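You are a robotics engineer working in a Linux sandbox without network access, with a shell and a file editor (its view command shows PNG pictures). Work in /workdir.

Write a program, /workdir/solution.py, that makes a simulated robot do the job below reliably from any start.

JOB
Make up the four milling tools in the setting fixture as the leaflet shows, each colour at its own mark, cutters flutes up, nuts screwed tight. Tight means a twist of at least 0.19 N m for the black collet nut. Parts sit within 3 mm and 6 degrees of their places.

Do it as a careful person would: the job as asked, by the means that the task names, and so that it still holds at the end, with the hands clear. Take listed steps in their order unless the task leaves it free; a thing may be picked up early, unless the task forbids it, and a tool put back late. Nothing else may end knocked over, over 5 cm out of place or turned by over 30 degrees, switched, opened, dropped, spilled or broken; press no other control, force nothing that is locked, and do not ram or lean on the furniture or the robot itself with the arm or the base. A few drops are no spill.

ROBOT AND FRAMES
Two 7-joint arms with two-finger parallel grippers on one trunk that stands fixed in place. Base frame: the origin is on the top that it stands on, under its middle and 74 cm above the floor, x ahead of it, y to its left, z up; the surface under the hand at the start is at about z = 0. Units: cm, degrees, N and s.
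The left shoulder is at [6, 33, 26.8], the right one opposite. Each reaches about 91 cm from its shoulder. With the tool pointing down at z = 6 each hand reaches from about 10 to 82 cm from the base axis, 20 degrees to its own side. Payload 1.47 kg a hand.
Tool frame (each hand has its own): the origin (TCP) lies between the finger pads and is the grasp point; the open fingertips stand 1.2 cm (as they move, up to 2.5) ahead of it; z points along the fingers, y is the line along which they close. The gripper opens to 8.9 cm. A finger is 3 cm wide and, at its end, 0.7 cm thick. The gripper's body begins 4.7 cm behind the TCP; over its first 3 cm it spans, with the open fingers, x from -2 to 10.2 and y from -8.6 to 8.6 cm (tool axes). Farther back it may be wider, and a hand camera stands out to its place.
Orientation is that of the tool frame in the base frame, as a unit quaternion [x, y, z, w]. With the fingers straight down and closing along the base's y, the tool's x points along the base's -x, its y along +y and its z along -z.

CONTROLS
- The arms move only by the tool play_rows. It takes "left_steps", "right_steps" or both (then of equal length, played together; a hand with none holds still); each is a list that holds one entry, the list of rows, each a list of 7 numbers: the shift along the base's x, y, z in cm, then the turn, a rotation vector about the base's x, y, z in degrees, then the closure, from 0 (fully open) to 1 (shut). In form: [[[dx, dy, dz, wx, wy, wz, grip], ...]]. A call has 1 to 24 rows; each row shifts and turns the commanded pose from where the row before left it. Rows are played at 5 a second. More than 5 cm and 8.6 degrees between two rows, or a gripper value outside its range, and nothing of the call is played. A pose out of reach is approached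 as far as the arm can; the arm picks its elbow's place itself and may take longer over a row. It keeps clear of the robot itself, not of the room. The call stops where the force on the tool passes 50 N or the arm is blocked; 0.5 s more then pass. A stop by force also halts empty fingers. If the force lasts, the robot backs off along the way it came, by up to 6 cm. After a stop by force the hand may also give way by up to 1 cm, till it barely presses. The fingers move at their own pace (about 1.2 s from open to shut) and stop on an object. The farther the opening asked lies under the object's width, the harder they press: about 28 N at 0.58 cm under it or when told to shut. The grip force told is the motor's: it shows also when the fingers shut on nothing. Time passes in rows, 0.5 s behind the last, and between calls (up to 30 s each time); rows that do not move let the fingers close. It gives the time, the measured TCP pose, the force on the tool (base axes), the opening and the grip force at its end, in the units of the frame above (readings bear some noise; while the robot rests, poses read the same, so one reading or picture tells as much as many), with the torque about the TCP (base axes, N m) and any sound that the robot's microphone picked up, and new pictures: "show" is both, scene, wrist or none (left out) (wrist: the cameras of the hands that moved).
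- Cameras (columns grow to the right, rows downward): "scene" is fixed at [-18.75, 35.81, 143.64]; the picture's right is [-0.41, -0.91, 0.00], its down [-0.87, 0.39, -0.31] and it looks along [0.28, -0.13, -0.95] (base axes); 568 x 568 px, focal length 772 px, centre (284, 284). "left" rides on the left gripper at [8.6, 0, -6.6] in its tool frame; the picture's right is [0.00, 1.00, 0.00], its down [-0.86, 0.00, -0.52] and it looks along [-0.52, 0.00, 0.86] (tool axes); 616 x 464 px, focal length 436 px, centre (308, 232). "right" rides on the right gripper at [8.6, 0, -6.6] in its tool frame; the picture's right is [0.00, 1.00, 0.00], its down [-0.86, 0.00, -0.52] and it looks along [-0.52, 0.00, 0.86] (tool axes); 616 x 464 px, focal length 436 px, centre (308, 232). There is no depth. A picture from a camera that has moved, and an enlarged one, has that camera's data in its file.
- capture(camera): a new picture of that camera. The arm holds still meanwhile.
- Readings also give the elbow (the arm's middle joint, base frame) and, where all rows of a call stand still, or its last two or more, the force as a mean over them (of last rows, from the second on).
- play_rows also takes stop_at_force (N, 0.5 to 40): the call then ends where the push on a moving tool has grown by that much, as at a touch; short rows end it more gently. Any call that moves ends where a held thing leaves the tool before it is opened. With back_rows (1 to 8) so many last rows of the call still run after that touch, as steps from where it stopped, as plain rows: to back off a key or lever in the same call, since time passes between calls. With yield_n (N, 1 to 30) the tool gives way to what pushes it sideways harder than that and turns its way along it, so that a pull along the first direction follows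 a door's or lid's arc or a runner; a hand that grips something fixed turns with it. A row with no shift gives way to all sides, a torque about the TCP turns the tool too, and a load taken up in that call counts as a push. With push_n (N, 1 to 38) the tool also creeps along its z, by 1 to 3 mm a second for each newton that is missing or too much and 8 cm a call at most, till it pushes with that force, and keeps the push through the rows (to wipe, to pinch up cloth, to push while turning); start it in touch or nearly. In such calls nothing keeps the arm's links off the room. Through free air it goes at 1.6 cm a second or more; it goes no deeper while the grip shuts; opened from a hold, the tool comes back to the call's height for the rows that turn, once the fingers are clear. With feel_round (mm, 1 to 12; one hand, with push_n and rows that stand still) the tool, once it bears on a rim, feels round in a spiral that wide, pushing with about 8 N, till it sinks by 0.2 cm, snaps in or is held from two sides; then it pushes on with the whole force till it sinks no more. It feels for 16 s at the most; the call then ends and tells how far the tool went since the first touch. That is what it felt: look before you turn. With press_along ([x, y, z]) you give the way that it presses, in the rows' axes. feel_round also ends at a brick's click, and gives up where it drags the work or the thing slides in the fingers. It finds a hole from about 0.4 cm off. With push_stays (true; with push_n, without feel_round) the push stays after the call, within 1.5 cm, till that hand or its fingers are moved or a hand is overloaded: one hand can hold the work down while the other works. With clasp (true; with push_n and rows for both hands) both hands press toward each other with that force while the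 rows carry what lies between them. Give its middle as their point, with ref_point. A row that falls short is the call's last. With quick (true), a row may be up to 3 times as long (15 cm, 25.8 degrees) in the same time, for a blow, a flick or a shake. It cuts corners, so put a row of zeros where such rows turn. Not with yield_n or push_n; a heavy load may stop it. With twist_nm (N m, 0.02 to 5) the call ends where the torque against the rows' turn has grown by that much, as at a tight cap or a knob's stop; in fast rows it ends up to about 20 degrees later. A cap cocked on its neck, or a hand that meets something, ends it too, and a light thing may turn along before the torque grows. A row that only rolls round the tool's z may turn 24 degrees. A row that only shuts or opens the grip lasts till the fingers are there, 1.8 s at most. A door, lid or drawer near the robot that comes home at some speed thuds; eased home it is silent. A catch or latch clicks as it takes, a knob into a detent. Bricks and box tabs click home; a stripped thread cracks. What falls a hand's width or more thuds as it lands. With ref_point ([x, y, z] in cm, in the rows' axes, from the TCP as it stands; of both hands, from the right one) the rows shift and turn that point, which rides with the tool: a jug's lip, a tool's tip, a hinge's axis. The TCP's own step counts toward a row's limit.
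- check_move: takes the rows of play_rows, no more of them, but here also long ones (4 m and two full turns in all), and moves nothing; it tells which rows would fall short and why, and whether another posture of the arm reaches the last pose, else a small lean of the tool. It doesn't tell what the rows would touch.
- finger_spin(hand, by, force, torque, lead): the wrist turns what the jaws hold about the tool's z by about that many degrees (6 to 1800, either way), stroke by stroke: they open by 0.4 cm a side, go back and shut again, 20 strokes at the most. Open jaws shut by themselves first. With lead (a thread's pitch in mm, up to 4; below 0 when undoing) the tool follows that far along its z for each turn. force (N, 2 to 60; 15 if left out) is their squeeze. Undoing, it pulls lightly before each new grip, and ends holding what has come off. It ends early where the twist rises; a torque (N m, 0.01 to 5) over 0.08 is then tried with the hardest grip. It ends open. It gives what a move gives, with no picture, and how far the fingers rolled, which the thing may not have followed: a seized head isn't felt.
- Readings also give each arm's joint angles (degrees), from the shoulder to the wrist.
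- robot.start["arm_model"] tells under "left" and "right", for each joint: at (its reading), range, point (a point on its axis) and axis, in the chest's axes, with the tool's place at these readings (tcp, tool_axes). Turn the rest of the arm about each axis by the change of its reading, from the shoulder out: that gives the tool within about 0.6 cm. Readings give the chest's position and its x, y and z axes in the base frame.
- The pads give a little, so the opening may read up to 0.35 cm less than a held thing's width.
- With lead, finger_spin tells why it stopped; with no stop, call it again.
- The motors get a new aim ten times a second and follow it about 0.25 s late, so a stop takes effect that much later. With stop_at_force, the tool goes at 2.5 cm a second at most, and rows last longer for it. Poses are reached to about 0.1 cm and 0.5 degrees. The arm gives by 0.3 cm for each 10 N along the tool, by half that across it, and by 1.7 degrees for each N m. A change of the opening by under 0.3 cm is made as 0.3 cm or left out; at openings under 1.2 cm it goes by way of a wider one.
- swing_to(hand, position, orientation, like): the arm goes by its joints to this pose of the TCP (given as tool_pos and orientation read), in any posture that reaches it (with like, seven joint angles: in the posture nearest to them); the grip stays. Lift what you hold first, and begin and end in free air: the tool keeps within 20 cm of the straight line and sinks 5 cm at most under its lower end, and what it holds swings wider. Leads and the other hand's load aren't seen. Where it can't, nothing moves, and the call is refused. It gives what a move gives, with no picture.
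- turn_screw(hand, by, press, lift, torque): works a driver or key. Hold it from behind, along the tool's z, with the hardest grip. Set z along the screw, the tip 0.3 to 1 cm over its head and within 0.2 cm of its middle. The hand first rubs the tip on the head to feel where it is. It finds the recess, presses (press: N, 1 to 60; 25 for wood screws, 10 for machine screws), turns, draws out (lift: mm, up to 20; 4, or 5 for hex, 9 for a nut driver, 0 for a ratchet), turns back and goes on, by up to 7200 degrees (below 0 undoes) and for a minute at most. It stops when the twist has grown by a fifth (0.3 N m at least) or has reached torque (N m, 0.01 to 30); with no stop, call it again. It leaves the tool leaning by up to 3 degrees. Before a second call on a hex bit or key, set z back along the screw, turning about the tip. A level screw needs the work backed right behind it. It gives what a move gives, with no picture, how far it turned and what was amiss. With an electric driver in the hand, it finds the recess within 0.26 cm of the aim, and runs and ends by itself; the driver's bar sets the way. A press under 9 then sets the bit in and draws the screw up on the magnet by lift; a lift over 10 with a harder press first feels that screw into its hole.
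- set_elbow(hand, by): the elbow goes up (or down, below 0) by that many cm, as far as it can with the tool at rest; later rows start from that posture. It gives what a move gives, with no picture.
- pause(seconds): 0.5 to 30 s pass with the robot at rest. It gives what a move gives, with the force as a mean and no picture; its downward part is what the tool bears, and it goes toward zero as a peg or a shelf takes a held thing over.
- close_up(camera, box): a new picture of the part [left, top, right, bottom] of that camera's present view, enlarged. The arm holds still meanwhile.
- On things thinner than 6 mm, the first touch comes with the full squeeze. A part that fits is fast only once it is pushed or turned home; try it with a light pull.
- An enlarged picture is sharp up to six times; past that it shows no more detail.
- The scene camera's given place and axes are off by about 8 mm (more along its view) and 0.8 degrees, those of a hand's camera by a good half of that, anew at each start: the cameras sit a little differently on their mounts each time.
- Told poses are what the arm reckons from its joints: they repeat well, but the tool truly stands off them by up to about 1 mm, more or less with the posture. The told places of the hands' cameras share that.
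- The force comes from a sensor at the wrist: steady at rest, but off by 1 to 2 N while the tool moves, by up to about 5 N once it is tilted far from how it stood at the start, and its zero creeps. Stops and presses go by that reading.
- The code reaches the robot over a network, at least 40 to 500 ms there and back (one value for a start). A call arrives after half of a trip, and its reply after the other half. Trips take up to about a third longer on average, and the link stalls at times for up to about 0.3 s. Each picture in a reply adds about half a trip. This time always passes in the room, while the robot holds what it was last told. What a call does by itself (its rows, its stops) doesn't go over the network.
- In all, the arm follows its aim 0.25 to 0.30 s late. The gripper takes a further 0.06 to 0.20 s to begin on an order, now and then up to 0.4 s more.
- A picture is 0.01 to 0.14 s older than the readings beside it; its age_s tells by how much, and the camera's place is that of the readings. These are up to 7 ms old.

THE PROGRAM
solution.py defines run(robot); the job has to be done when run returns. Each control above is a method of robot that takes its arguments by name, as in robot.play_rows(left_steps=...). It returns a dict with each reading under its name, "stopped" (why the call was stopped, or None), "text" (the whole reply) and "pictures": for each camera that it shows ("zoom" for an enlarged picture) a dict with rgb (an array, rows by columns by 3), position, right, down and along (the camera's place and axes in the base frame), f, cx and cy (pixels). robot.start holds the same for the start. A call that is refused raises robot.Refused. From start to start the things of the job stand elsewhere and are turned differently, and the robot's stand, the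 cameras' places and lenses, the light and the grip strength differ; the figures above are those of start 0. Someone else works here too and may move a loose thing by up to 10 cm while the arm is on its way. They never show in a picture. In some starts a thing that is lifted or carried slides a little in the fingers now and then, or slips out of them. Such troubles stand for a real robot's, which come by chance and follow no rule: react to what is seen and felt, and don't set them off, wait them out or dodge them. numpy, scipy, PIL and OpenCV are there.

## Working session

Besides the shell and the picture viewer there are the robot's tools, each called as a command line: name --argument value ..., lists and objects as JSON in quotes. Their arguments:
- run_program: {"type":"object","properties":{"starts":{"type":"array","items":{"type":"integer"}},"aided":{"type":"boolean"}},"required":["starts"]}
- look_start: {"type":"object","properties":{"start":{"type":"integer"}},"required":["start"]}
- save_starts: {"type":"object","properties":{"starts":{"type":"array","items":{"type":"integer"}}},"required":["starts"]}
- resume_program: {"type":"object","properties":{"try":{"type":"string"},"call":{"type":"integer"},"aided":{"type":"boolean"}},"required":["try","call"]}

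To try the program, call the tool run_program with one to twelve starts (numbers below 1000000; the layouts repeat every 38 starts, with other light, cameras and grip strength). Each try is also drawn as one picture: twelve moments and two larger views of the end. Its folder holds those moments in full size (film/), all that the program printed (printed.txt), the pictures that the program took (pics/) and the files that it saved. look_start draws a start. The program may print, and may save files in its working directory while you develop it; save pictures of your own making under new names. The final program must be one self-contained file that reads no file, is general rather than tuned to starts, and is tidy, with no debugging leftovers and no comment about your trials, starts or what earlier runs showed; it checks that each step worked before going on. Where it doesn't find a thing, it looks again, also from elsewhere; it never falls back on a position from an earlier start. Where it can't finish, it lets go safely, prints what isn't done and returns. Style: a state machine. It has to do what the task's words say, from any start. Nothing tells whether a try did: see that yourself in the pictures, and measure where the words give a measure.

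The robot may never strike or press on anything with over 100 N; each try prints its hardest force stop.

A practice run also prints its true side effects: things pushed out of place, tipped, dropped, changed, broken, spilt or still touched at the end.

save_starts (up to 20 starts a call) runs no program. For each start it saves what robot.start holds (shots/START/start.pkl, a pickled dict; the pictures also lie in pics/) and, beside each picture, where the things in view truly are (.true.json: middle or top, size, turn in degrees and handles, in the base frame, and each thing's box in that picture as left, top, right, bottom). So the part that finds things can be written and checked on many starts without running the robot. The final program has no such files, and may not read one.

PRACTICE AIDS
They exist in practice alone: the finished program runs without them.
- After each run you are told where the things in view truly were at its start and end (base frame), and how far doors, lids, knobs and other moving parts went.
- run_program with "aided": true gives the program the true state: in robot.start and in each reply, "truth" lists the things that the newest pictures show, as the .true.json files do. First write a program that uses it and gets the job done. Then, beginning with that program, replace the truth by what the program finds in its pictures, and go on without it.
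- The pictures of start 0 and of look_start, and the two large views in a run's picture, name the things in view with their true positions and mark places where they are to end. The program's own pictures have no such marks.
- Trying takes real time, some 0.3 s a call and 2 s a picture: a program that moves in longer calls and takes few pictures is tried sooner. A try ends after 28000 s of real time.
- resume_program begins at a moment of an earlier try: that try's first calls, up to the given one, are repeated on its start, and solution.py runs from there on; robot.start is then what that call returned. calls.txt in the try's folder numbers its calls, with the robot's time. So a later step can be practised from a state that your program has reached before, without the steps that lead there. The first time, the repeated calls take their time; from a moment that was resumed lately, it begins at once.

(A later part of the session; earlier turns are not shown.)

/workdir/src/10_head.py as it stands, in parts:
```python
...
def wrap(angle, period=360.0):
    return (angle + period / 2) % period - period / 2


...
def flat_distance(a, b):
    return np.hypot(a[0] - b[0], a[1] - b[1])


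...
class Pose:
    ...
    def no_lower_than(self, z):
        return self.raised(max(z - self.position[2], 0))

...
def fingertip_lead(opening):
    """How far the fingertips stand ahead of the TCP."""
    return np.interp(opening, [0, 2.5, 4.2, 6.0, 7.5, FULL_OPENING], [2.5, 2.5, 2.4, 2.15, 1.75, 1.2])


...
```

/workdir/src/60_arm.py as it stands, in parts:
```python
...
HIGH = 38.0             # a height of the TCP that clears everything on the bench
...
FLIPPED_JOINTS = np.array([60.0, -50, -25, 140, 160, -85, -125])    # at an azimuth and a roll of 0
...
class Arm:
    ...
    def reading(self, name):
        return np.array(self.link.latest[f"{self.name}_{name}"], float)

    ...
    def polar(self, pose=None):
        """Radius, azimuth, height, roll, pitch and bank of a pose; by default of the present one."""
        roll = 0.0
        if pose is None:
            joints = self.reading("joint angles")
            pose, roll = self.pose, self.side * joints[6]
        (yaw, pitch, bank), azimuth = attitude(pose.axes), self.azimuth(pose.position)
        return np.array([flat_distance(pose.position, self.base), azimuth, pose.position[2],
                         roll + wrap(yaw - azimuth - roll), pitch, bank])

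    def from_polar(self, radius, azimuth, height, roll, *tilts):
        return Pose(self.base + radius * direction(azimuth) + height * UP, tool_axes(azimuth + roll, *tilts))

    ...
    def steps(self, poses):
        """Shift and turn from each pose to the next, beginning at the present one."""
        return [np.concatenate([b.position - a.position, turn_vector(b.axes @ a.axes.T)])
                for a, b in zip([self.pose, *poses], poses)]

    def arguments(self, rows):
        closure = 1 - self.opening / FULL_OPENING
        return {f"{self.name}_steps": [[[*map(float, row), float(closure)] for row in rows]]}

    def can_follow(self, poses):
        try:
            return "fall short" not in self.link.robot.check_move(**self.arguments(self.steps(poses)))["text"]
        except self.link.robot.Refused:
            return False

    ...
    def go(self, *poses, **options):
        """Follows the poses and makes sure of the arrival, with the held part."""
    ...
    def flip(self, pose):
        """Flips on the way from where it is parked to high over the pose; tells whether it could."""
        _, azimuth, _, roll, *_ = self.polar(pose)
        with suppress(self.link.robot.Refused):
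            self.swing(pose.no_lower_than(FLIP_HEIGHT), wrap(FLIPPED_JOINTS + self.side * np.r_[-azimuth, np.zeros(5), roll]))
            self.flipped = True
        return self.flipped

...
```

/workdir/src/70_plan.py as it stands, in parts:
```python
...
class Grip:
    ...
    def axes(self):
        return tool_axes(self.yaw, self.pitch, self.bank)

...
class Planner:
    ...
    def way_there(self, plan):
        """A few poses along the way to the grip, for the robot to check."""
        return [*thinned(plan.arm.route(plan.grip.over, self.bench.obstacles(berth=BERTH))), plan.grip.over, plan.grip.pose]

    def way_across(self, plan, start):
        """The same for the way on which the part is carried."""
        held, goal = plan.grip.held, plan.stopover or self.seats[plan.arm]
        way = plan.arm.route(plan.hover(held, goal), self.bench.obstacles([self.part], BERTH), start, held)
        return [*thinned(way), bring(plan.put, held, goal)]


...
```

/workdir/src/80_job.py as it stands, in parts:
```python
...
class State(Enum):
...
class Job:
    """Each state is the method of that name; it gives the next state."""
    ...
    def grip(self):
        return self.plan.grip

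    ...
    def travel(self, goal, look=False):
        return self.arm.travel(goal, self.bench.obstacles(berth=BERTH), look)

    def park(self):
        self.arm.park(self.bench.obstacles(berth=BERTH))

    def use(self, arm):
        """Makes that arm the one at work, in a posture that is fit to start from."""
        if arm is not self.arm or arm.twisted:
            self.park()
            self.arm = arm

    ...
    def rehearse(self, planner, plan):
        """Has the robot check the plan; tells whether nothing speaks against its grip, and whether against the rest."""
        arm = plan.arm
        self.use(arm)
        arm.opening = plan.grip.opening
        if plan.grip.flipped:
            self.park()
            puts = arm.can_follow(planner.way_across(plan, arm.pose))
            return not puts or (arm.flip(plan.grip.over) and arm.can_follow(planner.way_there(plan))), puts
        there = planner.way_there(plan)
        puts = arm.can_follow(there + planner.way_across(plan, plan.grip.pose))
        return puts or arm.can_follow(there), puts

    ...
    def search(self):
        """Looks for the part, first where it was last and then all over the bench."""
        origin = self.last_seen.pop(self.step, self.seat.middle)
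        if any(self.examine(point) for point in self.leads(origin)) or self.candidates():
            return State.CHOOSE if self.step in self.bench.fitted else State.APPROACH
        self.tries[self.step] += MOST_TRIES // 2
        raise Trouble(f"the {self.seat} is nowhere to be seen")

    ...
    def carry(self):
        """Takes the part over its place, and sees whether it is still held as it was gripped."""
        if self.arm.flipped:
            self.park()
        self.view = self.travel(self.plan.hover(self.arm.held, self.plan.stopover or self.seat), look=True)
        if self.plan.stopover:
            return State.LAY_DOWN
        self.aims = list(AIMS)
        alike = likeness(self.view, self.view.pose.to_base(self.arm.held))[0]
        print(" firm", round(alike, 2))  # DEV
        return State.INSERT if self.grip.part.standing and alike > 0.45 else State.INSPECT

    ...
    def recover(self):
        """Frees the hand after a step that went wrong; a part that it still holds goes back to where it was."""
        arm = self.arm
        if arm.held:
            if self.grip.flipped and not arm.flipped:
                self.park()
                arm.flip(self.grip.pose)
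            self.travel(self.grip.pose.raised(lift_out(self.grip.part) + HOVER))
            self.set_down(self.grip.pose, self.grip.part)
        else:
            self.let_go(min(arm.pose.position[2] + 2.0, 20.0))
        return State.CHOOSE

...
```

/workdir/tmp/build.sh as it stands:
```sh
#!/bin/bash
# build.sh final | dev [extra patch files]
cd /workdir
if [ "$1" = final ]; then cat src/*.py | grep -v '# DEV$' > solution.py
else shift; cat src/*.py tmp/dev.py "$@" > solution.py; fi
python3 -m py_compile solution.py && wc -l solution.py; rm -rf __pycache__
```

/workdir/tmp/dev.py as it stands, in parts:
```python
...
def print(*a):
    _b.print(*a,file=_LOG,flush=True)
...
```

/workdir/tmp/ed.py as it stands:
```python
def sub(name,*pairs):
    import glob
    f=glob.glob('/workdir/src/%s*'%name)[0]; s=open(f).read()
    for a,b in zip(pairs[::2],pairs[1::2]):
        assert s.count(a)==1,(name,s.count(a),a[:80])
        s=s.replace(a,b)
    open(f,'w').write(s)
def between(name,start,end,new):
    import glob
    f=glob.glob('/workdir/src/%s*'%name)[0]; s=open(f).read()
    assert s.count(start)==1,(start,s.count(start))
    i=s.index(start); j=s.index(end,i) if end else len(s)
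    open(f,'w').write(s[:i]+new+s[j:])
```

```bash
cd /workdir/tmp && sed -n '/#353 /,/#530 /p' ../runs/035_start163/log.txt | grep -E "rejected|fall short|plan|blocked" | sed 's/check_move  right hand would fall short://; s/another posture of the arm reaches the last pose/AP/; s/the arm would meet the robot.s body/BODY/' | cut -c1-200 | head -70; sed -n '/#514 /,/#520 /p' ../runs/035_start163/log.txt | cut -c1-250
```

```text
  #354  row 11, 12, 13 (row 11: BODY; short by 2.0 cm and 0.0 degrees; AP)
  #355  row 11, 12 (row 11: BODY; short by 2.0 cm and 0.0 degrees; AP)
 rejected right 6.5 [ 15. -30.   0.] [-15. -30.   0.]  take False
  #359  row 9, 10 (row 9: BODY; short by 2.0 cm and 0.0 degrees; AP)
 rejected right 8.2 [ 15. -30.   0.] [-15. -30.   0.] FLIP take False
  #363  row 10, 11, 12, 13 (row 10: BODY; short by 1.1 cm and 1.0 degrees; AP)
  #364  row 10, 11, 12 (row 10: BODY; short by 1.1 cm and 1.0 degrees; no clear posture reaches the last pose from here; it does with the tool turne
 rejected right 6.6 [  0. -30.   0.] [-15. -30.   0.]  take False
  #368  row 7, 9 (row 7: BODY; short by 2.8 cm and 0.0 degrees; AP)
 rejected right 8.6 [ 15. -20.   0.] [ 45. -20.   0.] FLIP take False
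  #372  row 9, 10, 11, 12, 13 (row 9: BODY; short by 0.4 cm and 1.0 degrees; AP)
  #373  row 9, 10, 11, 12 (row 9: BODY; short by 0.4 cm and 1.0 degrees; AP)
 rejected right 9.4 [ 15. -30.   0.] [ 90. -30.   0.]  take True
  #377  row 7, 9 (row 7: BODY; short by 2.5 cm and 0.0 degrees; no clear posture reaches the last pose from here; it does with the tool turned by [-
 rejected right 8.4 [  0. -30.   0.] [-15. -30.   0.] FLIP take False
  #381 check_move  left hand would fall short: row 9, 10, 11, 12, 13, 14, 15 (row 9: the arm would meet the other arm; short by 7.6 cm and 1.0 degrees; AP)
  #382 check_move  left hand would fall short: row 9, 10, 11, 12 (row 9: the arm would meet the other arm; short by 7.6 cm and 1.0 degrees; AP)
 rejected left 16.8 [ 15. -30.   0.] [-15. -30.   0.]  take False
  #384  row 10, 11, 12, 13 (row 10: BODY; short by 1.2 cm and 1.0 degrees; AP)
  #385  row 10, 11, 12 (row 10: BODY; short by 1.2 cm and 1.0 degrees; no clear posture reaches the last pose from here; it does with the tool turne
 rejected right 10.1 [  0. -30.   0.] [-60. -30.   0.]  take True
  #389  row 7, 9 (row 7: BODY; short by 2.8 cm and 0.0 degrees; no clear posture reaches the last pose from here; it does with the tool turned by [-
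 rejected right 8.7 [  0. -20.   0.] [ 45. -20.   0.] FLIP take False
  #393 check_move  left hand would fall short: row 9, 10, 11, 12, 13, 14, 15, 16, 17, 18, 19, 20, 21, 22, 23 (row 9: the arm would meet the other arm; short by 7.5 cm and 1.0 degrees; another posture 
  #394 check_move  left hand would fall short: row 9, 10, 11, 12 (row 9: the arm would meet the other arm; short by 7.5 cm and 1.0 degrees; AP)
 rejected left 18.9 [ 15. -30.   0.] [-90. -30.   0.]  take True
  #399  row 7, 9 (row 7: BODY; short by 2.6 cm and 0.0 degrees; AP)
 rejected right 10.9 [ 15. -20.   0.] [ 90. -20.   0.] FLIP take True
  #403 check_move  left hand would fall short: row 9, 10, 11, 12, 13, 14, 15 (row 9: the arm would meet the other arm; short by 10.4 cm and 1.0 degrees; AP)
  #404 check_move  left hand would fall short: row 9, 10, 11, 12 (row 9: the arm would meet the other arm; short by 10.4 cm and 1.0 degrees; no clear posture reaches the last pose from here; it does w
 rejected left 16.9 [ 15. -20.   0.] [-15. -20.   0.]  take False
  #406  row 11, 12, 13 (row 11: BODY; short by 1.9 cm and 0.0 degrees; AP)
  #407  row 11, 12 (row 11: BODY; short by 1.9 cm and 0.0 degrees; AP)
 rejected right 8.9 [ 15. -40.   0.] [-15. -40.   0.]  take False
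  #408  row 10, 11, 12, 13 (row 10: BODY; short by 0.5 cm and 1.0 degrees; AP)
  #409  row 10, 11, 12 (row 10: BODY; short by 0.5 cm and 1.0 degrees; no clear posture reaches the last pose from here; it does with the tool turne
 rejected right 9.5 [  8. -35.   0.] [-120.  -35.    0.]  take True
  #411 check_move  left hand would fall short: row 9, 10, 11, 12, 13, 14, 15, 16, 17, 18, 19, 20, 21, 22, 23 (row 9: the arm would meet the other arm; short by 9.6 cm and 1.0 degrees; another posture 
  #412 check_move  left hand would fall short: row 9, 10, 11, 12 (row 9: the arm would meet the other arm; short by 9.6 cm and 1.0 degrees; AP)
 rejected left 16.2 [  8. -20.   0.] [150. -20.   0.]  take True
  #417  row 7, 9 (row 7: BODY; short by 2.5 cm and 0.0 degrees; no clear posture reaches the last pose from here; it does with the tool turned by [-
 rejected right 11.1 [  8. -25.   0.] [-60. -25.   0.] FLIP take True
  #421  row 10, 11, 12, 13 (row 10: BODY; short by 0.5 cm and 0.0 degrees; AP)
  #422  row 10, 11, 12 (row 10: BODY; short by 0.5 cm and 0.0 degrees; no clear posture reaches the last pose from here; it does with the tool turne
 rejected right 9.7 [  0. -30.   0.] [ 30. -30.   0.]  take True
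  #424 check_move  left hand would fall short: row 9, 10, 11, 12, 13, 14, 15 (row 9: the arm would meet the other arm; short by 6.4 cm and 6.0 degrees; AP)
  #425 check_move  left hand would fall short: row 9, 10, 11, 12 (row 9: the arm would meet the other arm; short by 6.4 cm and 6.0 degrees; AP)
 rejected left 25.6 [-165.   50.    0.] [-180.   50.    0.]  take False
  #430  row 7, 9, 10 (row 7: BODY; short by 0.3 cm and 0.0 degrees; AP)
 rejected right 12.0 [ 15. -30.   0.] [-120.  -30.    0.] FLIP take True
  #434 check_move  left hand would fall short: row 9, 10, 11, 12, 13, 14, 15, 16, 22 (row 9: the arm would meet the other arm; short by 9.6 cm and 1.0 degrees; AP)
  #435 check_move  left hand would fall short: row 9, 10, 11, 12 (row 9: the arm would meet the other arm; short by 9.6 cm and 1.0 degrees; AP)
 rejected left 18.3 [ 15. -20.   7.] [ 60. -20.   0.]  take True
  #437  row 10, 11, 12, 13 (row 10: BODY; short by 1.0 cm and 1.0 degrees; AP)
  #438  row 10, 11, 12 (row 10: BODY; short by 1.0 cm and 1.0 degrees; no clear posture reaches the last pose from here; it does with the tool turne
 rejected right 9.1 [ 15. -30.   7.] [ 90. -30.   0.]  take True
  #442  row 7, 9 (row 7: BODY; short by 2.8 cm and 0.0 degrees; no clear posture reaches the last pose from here; it does with the tool turned by [-
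 rejected right 10.9 [  0. -20.   0.] [ 90. -20.   0.] FLIP take True
  #446 check_move  left hand would fall short: row 9, 10, 11, 12, 13, 14, 15, 16, 17, 18, 19, 20, 21, 22, 23 (row 9: the arm would meet the other arm; short by 8.1 cm and 2.0 degrees; another posture 
  #447 check_move  left hand would fall short: row 9, 10, 11, 12 (row 9: the arm would meet the other arm; short by 8.1 cm and 2.0 degrees; AP)
 rejected left 18.8 [  0. -15. -14.] [-120.  -15.    0.]  take True
  #449  row 10, 11, 12, 13, 22 (row 10: BODY; short by 1.2 cm and 1.0 degrees; AP)
  #450  row 10, 11, 12 (row 10: BODY; short by 1.2 cm and 1.0 degrees; no clear posture reaches the last pose from here; it does with the tool turne
 rejected right 9.8 [ -8. -30.  -7.] [-60. -30.   0.]  take True
  #452 check_move  left hand would fall short: row 9, 10, 11, 12, 13, 14, 15, 16, 17, 18, 19, 20, 21 (row 9: the arm would meet the other arm; short by 6.6 cm and 6.0 degrees; another posture of the a
  #453 check_move  left hand would fall short: row 9, 10, 11, 12 (row 9: the arm would meet the other arm; short by 6.6 cm and 6.0 degrees; AP)
 rejected left 28.6 [-165.   50.    0.] [-120.   50.    0.]  take True
  #458  row 7, 9 (row 7: BODY; short by 2.5 cm and 0.0 degrees; no clear posture reaches the last pose from here; it does with the tool turned by [-
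 rejected right 11.8 [  0. -30.   0.] [-60. -30.   0.] FLIP take True
  #462  row 11, 12, 13 (row 11: BODY; short by 1.7 cm and 0.0 degrees; AP)
  #514 9 r 988.8 25.78,-34.58,26.35 yp -16.8,0.2 F 0.2,-0.6,0.2 Tz -0.01 w 8.88 0.0 j -44,-67,24,153,22,92,-17
  #515 check_move  every row is in reach
  #516 8 r 991.5 20.68,-40.74,26.32 yp -61.5,-0.3 F 0.1,-0.8,0.2 Tz 0.0 w 8.88 0.1 j -63,-73,19,156,18,96,6
 examine black nut [ 15.8  -31.64   1.29] 0 [0.94 0.91 0.87 0.82]
 STATE APPROACH nut blue
  #517 check_move  every row is in reach
 plan black nut [ 1.580e+01 -3.164e+01 -1.000e-02] 0 0.0 right cost 6.5 hold 1.3 w 4.2 [ 15. -30.   0.] [-15. -30.   0.] None  
  #518 12 r 999.9 16.89,-32.24,10.28 yp 6.5,-26.8 F -0.5,-0.8,0.5 Tz -0.06 w 5.36 0.1 j -30,-52,41,172,24,82,-26 stopped in row 12 (right hand): the arm was blocked (arm near the robot's body); the commanded pose is now the measured one
approach: stopped in row 12 (right hand): the arm was blocked (arm near the robot's body); the commanded pose is now the measured one
  #519 capture scene 
 truth black collet nut [15.8, -31.7, 1.3] 94.0 0
 truth black collet nut [29.0, -9.5, 13.0] 166.0 0
 STATE RECOVER nut blue
  #520 1 r 1001.5 16.89,-32.25,10.29 yp 6.3,-26.6 F -0.7,-1,0.2 Tz -0.08 w 7.36 0.0 j -30,-52,41,172,24,82,-26
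```

```bash
cd /workdir/tmp && cat > e2.py <<'EOF'
from ed import *
sub('60','''        roll = 0.0
        if pose is None:
            joints = self.reading("joint angles")
            pose, roll = self.pose, self.side * joints[6]
''','''        roll = -self.side * FLIPPED_JOINTS[6] * self.flipped
        if pose is None:
            pose, roll = self.pose, roll + self.side * self.reading("joint angles")[6]
''')
sub('80','''    def use(self, arm):
        """Makes that arm the one at work, in a posture that is fit to start from."""
        if arm is not self.arm or arm.twisted:
''','''    def use(self, arm, flipped=False):
        """Makes that arm the one at work, in a posture that is fit to start from."""
        if arm is not self.arm or (arm.twisted and not (flipped and arm.flipped)):
''','''        arm = plan.arm
        self.use(arm)
        arm.opening = plan.grip.opening
        if plan.grip.flipped:
            self.park()
            puts = arm.can_follow(planner.way_across(plan, arm.pose))
            return not puts or (arm.flip(plan.grip.over) and arm.can_follow(planner.way_there(plan))), puts
        there = planner.way_there(plan)
        puts = arm.can_follow(there + planner.way_across(plan, plan.grip.pose))
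''','''        arm, grip = plan.arm, plan.grip
        self.use(arm, grip.flipped)
        arm.opening = grip.opening
        if grip.flipped and not arm.flipped:
            self.park()
            if not arm.flip(grip.over):
                return False, False
        there = planner.way_there(plan)
        puts = arm.can_follow(there + planner.way_across(plan))
''','''        if self.arm.flipped:
            self.park()
        self.view = self.travel(self.plan.hover''','''        self.view = self.travel(self.plan.hover''','''            if self.grip.flipped and not arm.flipped:
                self.park()
                arm.flip(self.grip.pose)
''','')
sub('70','''    def way_across(self, plan, start):''','''    def way_across(self, plan):''','''BERTH), start, held)''','''BERTH), plan.grip.pose, held)''')
EOF
python3 e2.py && cat > p_probe.py <<'EOF'
import re as _re
def survey(s):
    for s.arm in sorted(s.arms, key=lambda arm: -arm.side * arm.pose.position[1]):
        s.arm.go(s.arm.pose.no_lower_than(HIGH)); s.park()
    arm=s.arm=s.arms[1]; arm.opening=5.4
    def least(az,z,roll,pitch,bank=0):
        a=arm.polar(); b=np.array([28,az,30,roll,pitch,bank])
        ps=[arm.from_polar(*p) for p in np.linspace(a,b,7)[1:]]+[arm.from_polar(r,az,z,roll,pitch,bank) for r in (28,20,16,4)]
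        t=arm.link.robot.check_move(**arm.arguments(arm.steps(ps)))['text']
        m=_re.search(r'\(row (\d+): (.*?); short by ([\d.]+) cm and ([\d.]+)',t)
        if not m: return ' ok '
        row=int(m[1]); 
        if row<8: return ' r%d  '%row
        return '%4.1f%s'%((20,16,4)[row-8]+float(m[3]),'B' if 'body' in m[2] else 'J')
    for flipped in (0,1):
        if flipped: print('flip',arm.flip(arm.from_polar(20,0,34,-60,0)))
        for z in (3.3,8):
            print('flipped',flipped,'z',z,'pitch', *range(-50,61,10))
            for roll in ([-155,-140,-30,-15,0,15,30,140,155] if not flipped else [-210,-195,-180,-165,-150,-30,-15,0,15]):
                print('%5d'%roll,*[least(8,z,roll,p) if (p>=20 if abs(wrap(roll))>90 else p<=0) else '  .  ' for p in range(-50,61,10)])
    return State.DONE
Job.survey=survey
EOF
cd .. && tmp/build.sh dev tmp/p_probe.py
```

```text
2214 solution.py
```

run_program --starts '[163]' --aided true

```text
start 163: the program ran to its end; ended at 64 s after 207 calls; force stops 0; side effects: none; picture: runs/036_start163/film.png
truly, at the start (base frame, cm): red tool holder middle [45.3, 31.6, 6.8], turned -97.0 degrees; red collet middle [32.2, -38.4, 2.3], turned -80.0 degrees; red milling cutter middle [43.8, -39.1, 4.8], turned -84.0 degrees; yellow tool holder middle [37.7, 36.4, 6.8], turned -162.0 degrees; yellow collet middle [34.1, -49.1, 2.3], turned -80.0 degrees; yellow milling cutter middle [42.7, -28.4, 4.8], turned -84.0 degrees; green tool holder middle [40.6, 24.0, 6.8], turned -52.0 degrees; green collet middle [31.2, -33.1, 2.3], turned -80.0 degrees; green milling cutter middle [43.2, -33.8, 4.8], turned -84.0 degrees; blue tool holder middle [32.9, 28.7, 6.8], turned -112.0 degrees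; blue collet middle [33.1, -43.7, 2.3], turned -80.0 degrees; blue milling cutter middle [42.1, -23.0, 4.8], turned -84.0 degrees; black collet nut middle [15.9, -18.1, 1.3], turned 118.0 degrees; black collet nut middle [15.8, -31.7, 1.3], turned 94.0 degrees; black collet nut middle [17.5, -38.6, 1.3], turned 73.0 degrees; holder stand middle [39.1, 30.2, 3.9], turned -122.0 degrees
truly, at the end (base frame, cm): red tool holder middle [45.3, 31.6, 6.8], turned -97.0 degrees; red collet middle [32.2, -38.4, 2.3], turned -80.0 degrees; red milling cutter middle [43.8, -39.1, 4.8], turned -84.0 degrees; yellow tool holder middle [37.7, 36.4, 6.8], turned -162.0 degrees; yellow collet middle [34.1, -49.1, 2.3], turned -80.0 degrees; yellow milling cutter middle [42.7, -28.4, 4.8], turned -84.0 degrees; green tool holder middle [40.6, 24.0, 6.8], turned -52.0 degrees; green collet middle [31.2, -33.1, 2.3], turned -80.0 degrees; green milling cutter middle [43.2, -33.8, 4.8], turned -84.0 degrees; blue tool holder middle [32.9, 28.7, 6.8], turned -112.0 degrees; blue collet middle [33.1, -43.7, 2.3], turned -80.0 degrees; blue milling cutter middle [42.1, -23.0, 4.8], turned -84.0 degrees; black collet nut middle [15.9, -18.1, 1.3], turned 118.0 degrees; black collet nut middle [15.8, -31.7, 1.3], turned 94.0 degrees; black collet nut middle [17.5, -38.6, 1.3], turned 73.0 degrees; collet block middle [32.6, -41.1, 0.9], turned -80.0 degrees
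flipped 0 z 8 pitch -50 -40 -30 -20 -10 0 10 20 30 40 50 60
flip True
flipped 1 z 3.3 pitch -50 -40 -30 -20 -10 0 10 20 30 40 50 60
flipped 1 z 8 pitch -50 -40 -30 -20 -10 0 10 20 30 40 50 60
Not done: red holder not fitted, yellow holder not fitted, green holder not fitted, blue holder not fitted, red collet not fitted, yellow collet not fitted, greREAL 109 CPU 1
```

```bash
cd /workdir && grep -v '^  #' runs/036*/log.txt
```

```text
 STATE SURVEY None None
flipped 0 z 3.3 pitch -50 -40 -30 -20 -10 0 10 20 30 40 50 60
 -155   .     .     .     .     .     .     .   14.5B 12.4B 11.1B 11.1B 11.0B
 -140   .     .     .     .     .     .     .   12.9B 12.9B 12.6B 12.5B 12.4B
  -30 11.9B 11.9B 11.6B 12.1B 14.0B 18.0B   .     .     .     .     .     .  
  -15 10.4B 10.5B 10.3B 10.0B 13.6B 17.9J   .     .     .     .     .     .  
    0  8.9B  8.9B  8.7B  9.8B 13.5B 18.0J   .     .     .     .     .     .  
   15 10.1B 10.1B 10.0B  9.9B 13.7B 17.9J   .     .     .     .     .     .  
   30 11.6B 11.6B 11.4B 12.5J 14.0B 18.0J   .     .     .     .     .     .  
  140   .     .     .     .     .     .     .   12.5B 12.6B 12.7B 12.7B 12.7B
  155   .     .     .     .     .     .     .   14.0B 12.3B 11.4B 11.5B 11.4B
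flipped 0 z 8 pitch -50 -40 -30 -20 -10 0 10 20 30 40 50 60
 -155   .     .     .     .     .     .     .   14.0B 11.9B 11.1B 11.1B 11.0B
 -140   .     .     .     .     .     .     .   13.0B 12.6B 12.6B 12.5B 12.5B
  -30 11.9B 11.9B 11.9B 11.7B 11.6B 15.2J   .     .     .     .     .     .  
  -15 10.4B 10.5B 10.4B 10.4B 10.8J 15.2J   .     .     .     .     .     .  
    0  8.9B  8.9B  8.9B  9.8B 10.5B 15.2J   .     .     .     .     .     .  
   15 10.1B 10.1B 10.1B 10.0B 10.8B 15.2J   .     .     .     .     .     .  
   30 11.6B 11.7B 11.6B 11.6B 11.4B 15.4J   .     .     .     .     .     .  
  140   .     .     .     .     .     .     .   12.7B 12.7B 12.9B 12.7B 12.7B
  155   .     .     .     .     .     .     .   13.9B 12.1B 11.5B 11.5B 11.4B
flip True
flipped 1 z 3.3 pitch -50 -40 -30 -20 -10 0 10 20 30 40 50 60
 -210   .     .     .     .     .     .     .   13.5B 12.1B  r5    r4    r4  
 -195   .     .     .     .     .     .     .   14.6B  r6    r5    r4    r4  
 -180   .     .     .     .     .     .     .   14.6B  r6    r5    r5    r4  
 -165   .     .     .     .     .     .     .   14.7B  r6    r6    r5    r5  
 -150   .     .     .     .     .     .     .   13.9B 12.2B  r6    r6    r5  
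  -30  r5    r6   11.6B 11.5B 11.5B 12.6B   .     .     .     .     .     .  
  -15  r4    r5    r6   10.0B 11.6B 13.0B   .     .     .     .     .     .  
    0  r4    r5    r6    9.7B 11.4B 13.5B   .     .     .     .     .     .  
   15  r4    r5    r6    9.9B 11.5B 13.9B   .     .     .     .     .     .  
flipped 1 z 8 pitch -50 -40 -30 -20 -10 0 10 20 30 40 50 60
 -210   .     .     .     .     .     .     .   13.0B 11.9B  r5    r4    r4  
 -195   .     .     .     .     .     .     .   13.5B  r6    r5    r4    r4  
 -180   .     .     .     .     .     .     .   13.9B  r6    r5    r5    r4  
 -165   .     .     .     .     .     .     .   14.4B  r6    r6    r5    r5  
 -150   .     .     .     .     .     .     .   13.2B 11.7B  r6    r6    r5  
  -30  r5    r6   11.9B 11.7B 11.6B 12.6B   .     .     .     .     .     .  
  -15  r4    r5    r6   10.4B 10.1B 13.0B   .     .     .     .     .     .  
    0  r4    r5    r6    8.7B 10.0B 12.9B   .     .     .     .     .     .  
   15  r4    r5    r6   10.1B 10.1B 13.0B   .     .     .     .     .     .  
Not done: red holder not fitted, yellow holder not fitted, green holder not fitted, blue holder not fitted, red collet not fitted, yellow collet not fitted, green collet not fitted, blue collet not fitted, red cutter not fitted, yellow cutter not fitted, green cutter not fitted, blue cutter not fitted, red nut not fitted, yellow nut not fitted, green nut not fitted, blue nut not fitted, red nut not tight, yellow nut not tight, green nut not tight, blue nut not tight
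REAL 109 CPU 1
```

```bash
cd /workdir/tmp && cat > p_probe.py <<'EOF'
import re as _re
def survey(s):
    for s.arm in sorted(s.arms, key=lambda arm: -arm.side * arm.pose.position[1]):
        s.arm.go(s.arm.pose.no_lower_than(HIGH)); s.park()
    arm=s.arm=s.arms[1]; arm.opening=5.4
    R=[28,20,14,12.5,12,11.5,11,10.7,10.4,10.1,9.8,9.5,9.2,8.9,8.6,8.3,8]
    def least(az,z,roll,pitch,bank=0):
        a=arm.polar(); b=np.array([28,az,30,roll,pitch,bank])
        ps=[arm.from_polar(*p) for p in np.linspace(a,b,7)[1:]]+[arm.from_polar(r,az,z,roll,pitch,bank) for r in R]
        t=arm.link.robot.check_move(**arm.arguments(arm.steps(ps)))['text']
        m=_re.search(r'\(row (\d+): (.*?); short by ([\d.]+) cm and ([\d.]+)',t)
        if not m: return ' ok  '
        row=int(m[1]); 
        if row<8: return ' r%d  '%row
        return '%4.1f%s'%(R[row-7]+float(m[3]),'B' if 'body' in m[2] else 'J')
    for real in (0,1):
        if real: arm.grip(5.4)
        for z in (3.5,6,8,10,14,20,28):
            for roll in (-8,0,8):
                print('real',real,'z%3d roll %3d'%(z,roll),*[least(8,z,roll,p) for p in range(-45,-14,5)])
    return State.DONE
Job.survey=survey
Job.report=lambda s:0
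EOF
cd .. && tmp/build.sh dev tmp/p_probe.py
```

```text
2215 solution.py
```

run_program --starts '[163]' --aided true

```text
start 163: the program ran to its end; ended at 80 s after 303 calls; force stops 0; side effects: none; picture: runs/037_start163/film.png
truly, at the start (base frame, cm): red tool holder middle [45.3, 31.6, 6.8], turned -97.0 degrees; red collet middle [32.2, -38.4, 2.3], turned -80.0 degrees; red milling cutter middle [43.8, -39.1, 4.8], turned -84.0 degrees; yellow tool holder middle [37.7, 36.4, 6.8], turned -162.0 degrees; yellow collet middle [34.1, -49.1, 2.3], turned -80.0 degrees; yellow milling cutter middle [42.7, -28.4, 4.8], turned -84.0 degrees; green tool holder middle [40.6, 24.0, 6.8], turned -52.0 degrees; green collet middle [31.2, -33.1, 2.3], turned -80.0 degrees; green milling cutter middle [43.2, -33.8, 4.8], turned -84.0 degrees; blue tool holder middle [32.9, 28.7, 6.8], turned -112.0 degrees; blue collet middle [33.1, -43.7, 2.3], turned -80.0 degrees; blue milling cutter middle [42.1, -23.0, 4.8], turned -84.0 degrees; black collet nut middle [15.9, -18.1, 1.3], turned 118.0 degrees; black collet nut middle [15.8, -31.7, 1.3], turned 94.0 degrees; black collet nut middle [17.5, -38.6, 1.3], turned 73.0 degrees; holder stand middle [39.1, 30.2, 3.9], turned -122.0 degrees
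truly, at the end (base frame, cm): red tool holder middle [45.3, 31.6, 6.8], turned -97.0 degrees; red collet middle [32.2, -38.4, 2.3], turned -80.0 degrees; red milling cutter middle [43.8, -39.1, 4.8], turned -84.0 degrees; yellow tool holder middle [37.7, 36.4, 6.8], turned -162.0 degrees; yellow collet middle [34.1, -49.1, 2.3], turned -80.0 degrees; yellow milling cutter middle [42.7, -28.4, 4.8], turned -84.0 degrees; green tool holder middle [40.6, 24.0, 6.8], turned -52.0 degrees; green collet middle [31.2, -33.1, 2.3], turned -80.0 degrees; green milling cutter middle [43.2, -33.8, 4.8], turned -84.0 degrees; blue tool holder middle [32.9, 28.7, 6.8], turned -112.0 degrees; blue collet middle [33.1, -43.7, 2.3], turned -80.0 degrees; blue milling cutter middle [42.1, -23.0, 4.8], turned -84.0 degrees; black collet nut middle [15.9, -18.1, 1.3], turned 118.0 degrees; black collet nut middle [15.8, -31.7, 1.3], turned 94.0 degrees; black collet nut middle [17.5, -38.6, 1.3], turned 73.0 degrees; black collet nut middle [12.9, -54.4, 1.3], turned 117.0 degrees
real 1 z 20 roll   0  9.1B  9.0B  8.9B  8.9B  8.7B  8.7B  9.7B
real 1 z 20 roll   8  8.9B  8.9B  8.9B  9.2B  9.0B  8.9B  9.5B
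real 1 z 28 roll  -8  9.9B  9.8B  9.8B  9.7B  9.5B  9.4B  9.2B
real 1 z 28 roll   0  9.5B  9.5B  9.4B  9.4B  9.3B  9.2B  9.0B
real 1 z 28 roll   8  9.2B  9.4B  9.2B  9.5B  9.4B  9.2B  8.9B
REAL 182 CPU 2
```

```bash
cd /workdir && grep -v '^  #' runs/037*/log.txt
```

```text
 STATE SURVEY None None
real 0 z  3 roll  -8  9.7B  9.7B  9.7B  9.6B  9.5B  9.8B 10.9B
real 0 z  3 roll   0  8.9B  8.9B  8.9B  8.8B  8.9B  9.7B 11.0B
real 0 z  3 roll   8  9.4B  9.5B  9.4B  9.4B  9.2B  9.7B 11.0B
real 0 z  6 roll  -8  9.7B  9.7B  9.7B  9.7B  9.7B  9.8B 10.7B
real 0 z  6 roll   0  8.9B  8.9B  8.9B  8.9B  8.9B  9.7B 10.5B
real 0 z  6 roll   8  9.4B  9.4B  9.5B  9.4B  9.4B  9.7B 10.6B
real 0 z  8 roll  -8  9.7B  9.7B  9.7B  9.7B  9.7B  9.8B  9.8B
real 0 z  8 roll   0  8.9B  8.9B  8.9B  8.9B  8.9B  8.9B  9.8B
real 0 z  8 roll   8  9.4B  9.4B  9.5B  9.4B  9.4B  9.3B  9.9B
real 0 z 10 roll  -8  8.6B  8.6B  8.6B  8.6B  8.7B  9.2B 10.4B
real 0 z 10 roll   0  ok    ok    ok    ok    8.6B  9.4B 10.4B
real 0 z 10 roll   8  ok    ok    ok    ok    8.6B  9.5B 10.5B
real 0 z 14 roll  -8  8.6B  8.6B  8.6B  8.6B  8.6B  8.6B  9.6B
real 0 z 14 roll   0  ok    ok    ok    ok    ok    8.6B  9.5B
real 0 z 14 roll   8  ok    ok    ok    ok    ok    8.5B  9.4B
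real 0 z 20 roll  -8  ok    ok    ok    ok    ok    8.8B  9.7B
real 0 z 20 roll   0  ok    ok    ok    ok    ok    8.8B  9.7B
real 0 z 20 roll   8  ok    ok    ok    ok    ok    8.6B  9.6B
real 0 z 28 roll  -8  8.3B  8.8B  8.9B  8.9B  8.9B  8.8B  8.3B
real 0 z 28 roll   0  ok    ok    ok    ok    ok    ok    ok  
real 0 z 28 roll   8  ok    ok    ok    ok    ok    ok    ok  
real 1 z  3 roll  -8 10.8B 10.6B 10.4B 10.3B 10.2B 10.1B 10.9B
real 1 z  3 roll   0 10.3B 10.1B  9.9B  9.8B  9.7B  9.7B 11.0B
real 1 z  3 roll   8 10.6B 10.4B 10.3B 10.1B 10.0B  9.9B 11.0B
real 1 z  6 roll  -8 11.1B 11.1B 11.0B 10.9B 10.8B 10.8B 10.7B
real 1 z  6 roll   0 10.6B 10.6B 10.5B 10.4B 10.3B 10.2B 10.5B
real 1 z  6 roll   8 11.0B 10.9B 10.9B 10.7B 10.6B 10.9B 10.5B
real 1 z  8 roll  -8 11.1B 11.1B 11.0B 10.9B 10.8B 10.7B 10.5B
real 1 z  8 roll   0 10.6B 10.6B 10.5B 10.4B 10.3B 10.2B 10.0B
real 1 z  8 roll   8 11.0B 10.9B 10.9B 10.7B 10.6B 10.5B 10.3B
real 1 z 10 roll  -8 10.6B 10.7B 10.9B 10.9B 10.8B 10.7B 10.5B
real 1 z 10 roll   0 10.1B 10.2B 10.4B 10.4B 10.3B 10.2B 10.4B
real 1 z 10 roll   8 10.4B 10.6B 10.8B 10.7B 10.6B 10.5B 10.5B
real 1 z 14 roll  -8 10.0B 10.0B  9.9B  9.8B  9.7B  9.5B  9.5B
real 1 z 14 roll   0  9.5B  9.5B  9.4B  9.3B  9.2B  9.1B  9.5B
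real 1 z 14 roll   8  9.6B  9.5B  9.5B  9.4B  9.3B  9.1B  9.4B
real 1 z 20 roll  -8  8.6B  8.6B  8.6B  8.6B  8.6B  9.1B  9.7B
real 1 z 20 roll   0  9.1B  9.0B  8.9B  8.9B  8.7B  8.7B  9.7B
real 1 z 20 roll   8  8.9B  8.9B  8.9B  9.2B  9.0B  8.9B  9.5B
real 1 z 28 roll  -8  9.9B  9.8B  9.8B  9.7B  9.5B  9.4B  9.2B
real 1 z 28 roll   0  9.5B  9.5B  9.4B  9.4B  9.3B  9.2B  9.0B
real 1 z 28 roll   8  9.2B  9.4B  9.2B  9.5B  9.4B  9.2B  8.9B
REAL 182 CPU 2
```

```bash
cd /workdir/tmp && cat > p_probe.py <<'EOF'
import re as _re
def survey(s):
    for s.arm in sorted(s.arms, key=lambda arm: -arm.side * arm.pose.position[1]):
        s.arm.go(s.arm.pose.no_lower_than(HIGH)); s.park()
    R=[28,20,16,14.5,14,13.5,13,12.5,12,11.5,11,10.5,10,9.5,9,8.5,8]
    def least(az,z,roll,pitch,bank=0):
        a=arm.polar(); b=np.array([28,az,30,roll,pitch,bank])
        ps=[arm.from_polar(*p) for p in np.linspace(a,b,7)[1:]]+[arm.from_polar(r,az,z,roll,pitch,bank) for r in R]
        t=arm.link.robot.check_move(**arm.arguments(arm.steps(ps)))['text']
        m=_re.search(r'\(row (\d+): (.*?); short by ([\d.]+) cm and ([\d.]+)',t)
        if not m: return '    ok    '
        row=int(m[1]); 
        if row<8: return '    r%d    '%row
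        r=R[row-7]+float(m[3]); p=arm.from_polar(r,az,z,roll,pitch,bank)
        d=min(flat_distance(p.position+p.axes@[0,sd*(0.45+arm.opening/2),fingertip_lead(arm.opening)-1],arm.base) for sd in (-1,1))
        return '%4.1f%s/%4.1f'%(r,'B' if 'body' in m[2] else 'J',d)
    for arm,op in ((s.arms[1],5.4),(s.arms[1],2.0),(s.arms[0],5.4)):
        arm.grip(op)
        for z,roll in ((3.5,0),(7,0),(3.5,50),(3.5,-50)):
            print(arm.name[0],op,'z%3d roll %3d'%(z,roll),*[least(az*-arm.side,z,roll,-30 if roll==0 else -45) for az in range(-90,61,30)])
    return State.DONE
Job.survey=survey
Job.report=lambda s:0
EOF
cd .. && tmp/build.sh dev tmp/p_probe.py
```

```text
2215 solution.py
```

run_program --starts '[163]' --aided true

```text
start 163: the program ran to its end; ended at 38 s after 83 calls; force stops 0; side effects: none; picture: runs/038_start163/film.png
truly, at the start (base frame, cm): red tool holder middle [45.3, 31.6, 6.8], turned -97.0 degrees; red collet middle [32.2, -38.4, 2.3], turned -80.0 degrees; red milling cutter middle [43.8, -39.1, 4.8], turned -84.0 degrees; yellow tool holder middle [37.7, 36.4, 6.8], turned -162.0 degrees; yellow collet middle [34.1, -49.1, 2.3], turned -80.0 degrees; yellow milling cutter middle [42.7, -28.4, 4.8], turned -84.0 degrees; green tool holder middle [40.6, 24.0, 6.8], turned -52.0 degrees; green collet middle [31.2, -33.1, 2.3], turned -80.0 degrees; green milling cutter middle [43.2, -33.8, 4.8], turned -84.0 degrees; blue tool holder middle [32.9, 28.7, 6.8], turned -112.0 degrees; blue collet middle [33.1, -43.7, 2.3], turned -80.0 degrees; blue milling cutter middle [42.1, -23.0, 4.8], turned -84.0 degrees; black collet nut middle [15.9, -18.1, 1.3], turned 118.0 degrees; black collet nut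 middle [15.8, -31.7, 1.3], turned 94.0 degrees; black collet nut middle [17.5, -38.6, 1.3], turned 73.0 degrees; holder stand middle [39.1, 30.2, 3.9], turned -122.0 degrees
truly, at the end (base frame, cm): red tool holder middle [45.3, 31.6, 6.8], turned -97.0 degrees; red collet middle [32.2, -38.4, 2.3], turned -80.0 degrees; red milling cutter middle [43.8, -39.1, 4.8], turned -84.0 degrees; yellow tool holder middle [37.7, 36.4, 6.8], turned -162.0 degrees; yellow collet middle [34.1, -49.1, 2.3], turned -80.0 degrees; yellow milling cutter middle [42.7, -28.4, 4.8], turned -84.0 degrees; green tool holder middle [40.6, 24.0, 6.8], turned -52.0 degrees; green collet middle [31.2, -33.1, 2.3], turned -80.0 degrees; green milling cutter middle [43.2, -33.8, 4.8], turned -84.0 degrees; blue tool holder middle [32.9, 28.7, 6.8], turned -112.0 degrees; blue collet middle [33.1, -43.7, 2.3], turned -80.0 degrees; blue milling cutter middle [42.1, -23.0, 4.8], turned -84.0 degrees; black collet nut middle [15.9, -18.1, 1.3], turned 118.0 degrees; black collet nut middle [15.8, -31.7, 1.3], turned 94.0 degrees; black collet nut middle [17.5, -38.6, 1.3], turned 73.0 degrees; black collet nut middle [12.9, -54.4, 1.3], turned 117.0 degrees
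r 2.0 z  3 roll -50  9.5B/ 7.7 10.4B/ 8.6 11.1B/ 9.3 11.3B/ 9.5 10.9B/ 9.1 10.2B/ 8.4
l 5.4 z  3 roll   0  8.5B/ 8.5  9.3B/ 9.2  9.7B/ 9.6  9.8B/ 9.7  9.8B/ 9.7  9.4B/ 9.3
l 5.4 z  7 roll   0  9.1B/ 9.0  9.9B/ 9.8 10.3B/10.2 10.3B/10.2 10.4B/10.3  9.9B/ 9.8
l 5.4 z  3 roll  50 10.6B/ 7.7 11.4B/ 8.5 12.2B/ 9.3 12.6B/ 9.7 12.3B/ 9.4 11.6B/ 8.7
l 5.4 z  3 roll -50 10.8B/ 7.9 11.6B/ 8.7 12.3B/ 9.4 12.6B/ 9.7 12.2B/ 9.3 11.4B/ 8.5
REAL 69 CPU 1
```

```bash
cd /workdir && grep -v '^  #' runs/038*/log.txt | head -9
```

```text
 STATE SURVEY None None
r 5.4 z  3 roll   0  8.6B/ 8.6  9.4B/ 9.3  9.8B/ 9.7  9.8B/ 9.7  9.9B/ 9.8  9.4B/ 9.3
r 5.4 z  7 roll   0  9.2B/ 9.1  9.9B/ 9.8 10.4B/10.3 10.4B/10.3 10.4B/10.3  9.9B/ 9.8
r 5.4 z  3 roll  50 10.8B/ 7.9 11.7B/ 8.8 12.4B/ 9.5 12.6B/ 9.7 12.2B/ 9.3 11.4B/ 8.5
r 5.4 z  3 roll -50 10.6B/ 7.7 11.6B/ 8.7 12.3B/ 9.4 12.6B/ 9.7 12.4B/ 9.5 11.7B/ 8.8
r 2.0 z  3 roll   0  8.7B/ 8.1  9.5B/ 8.9 10.1B/ 9.5 10.3B/ 9.7 10.1B/ 9.5  9.5B/ 8.9
r 2.0 z  7 roll   0  9.4B/ 8.8 10.2B/ 9.6 10.9B/10.3 11.0B/10.4 10.9B/10.3 10.2B/ 9.6
r 2.0 z  3 roll  50  9.4B/ 7.6 10.2B/ 8.4 10.9B/ 9.1 11.3B/ 9.5 11.0B/ 9.2 10.3B/ 8.5
r 2.0 z  3 roll -50  9.5B/ 7.7 10.4B/ 8.6 11.1B/ 9.3 11.3B/ 9.5 10.9B/ 9.1 10.2B/ 8.4
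```

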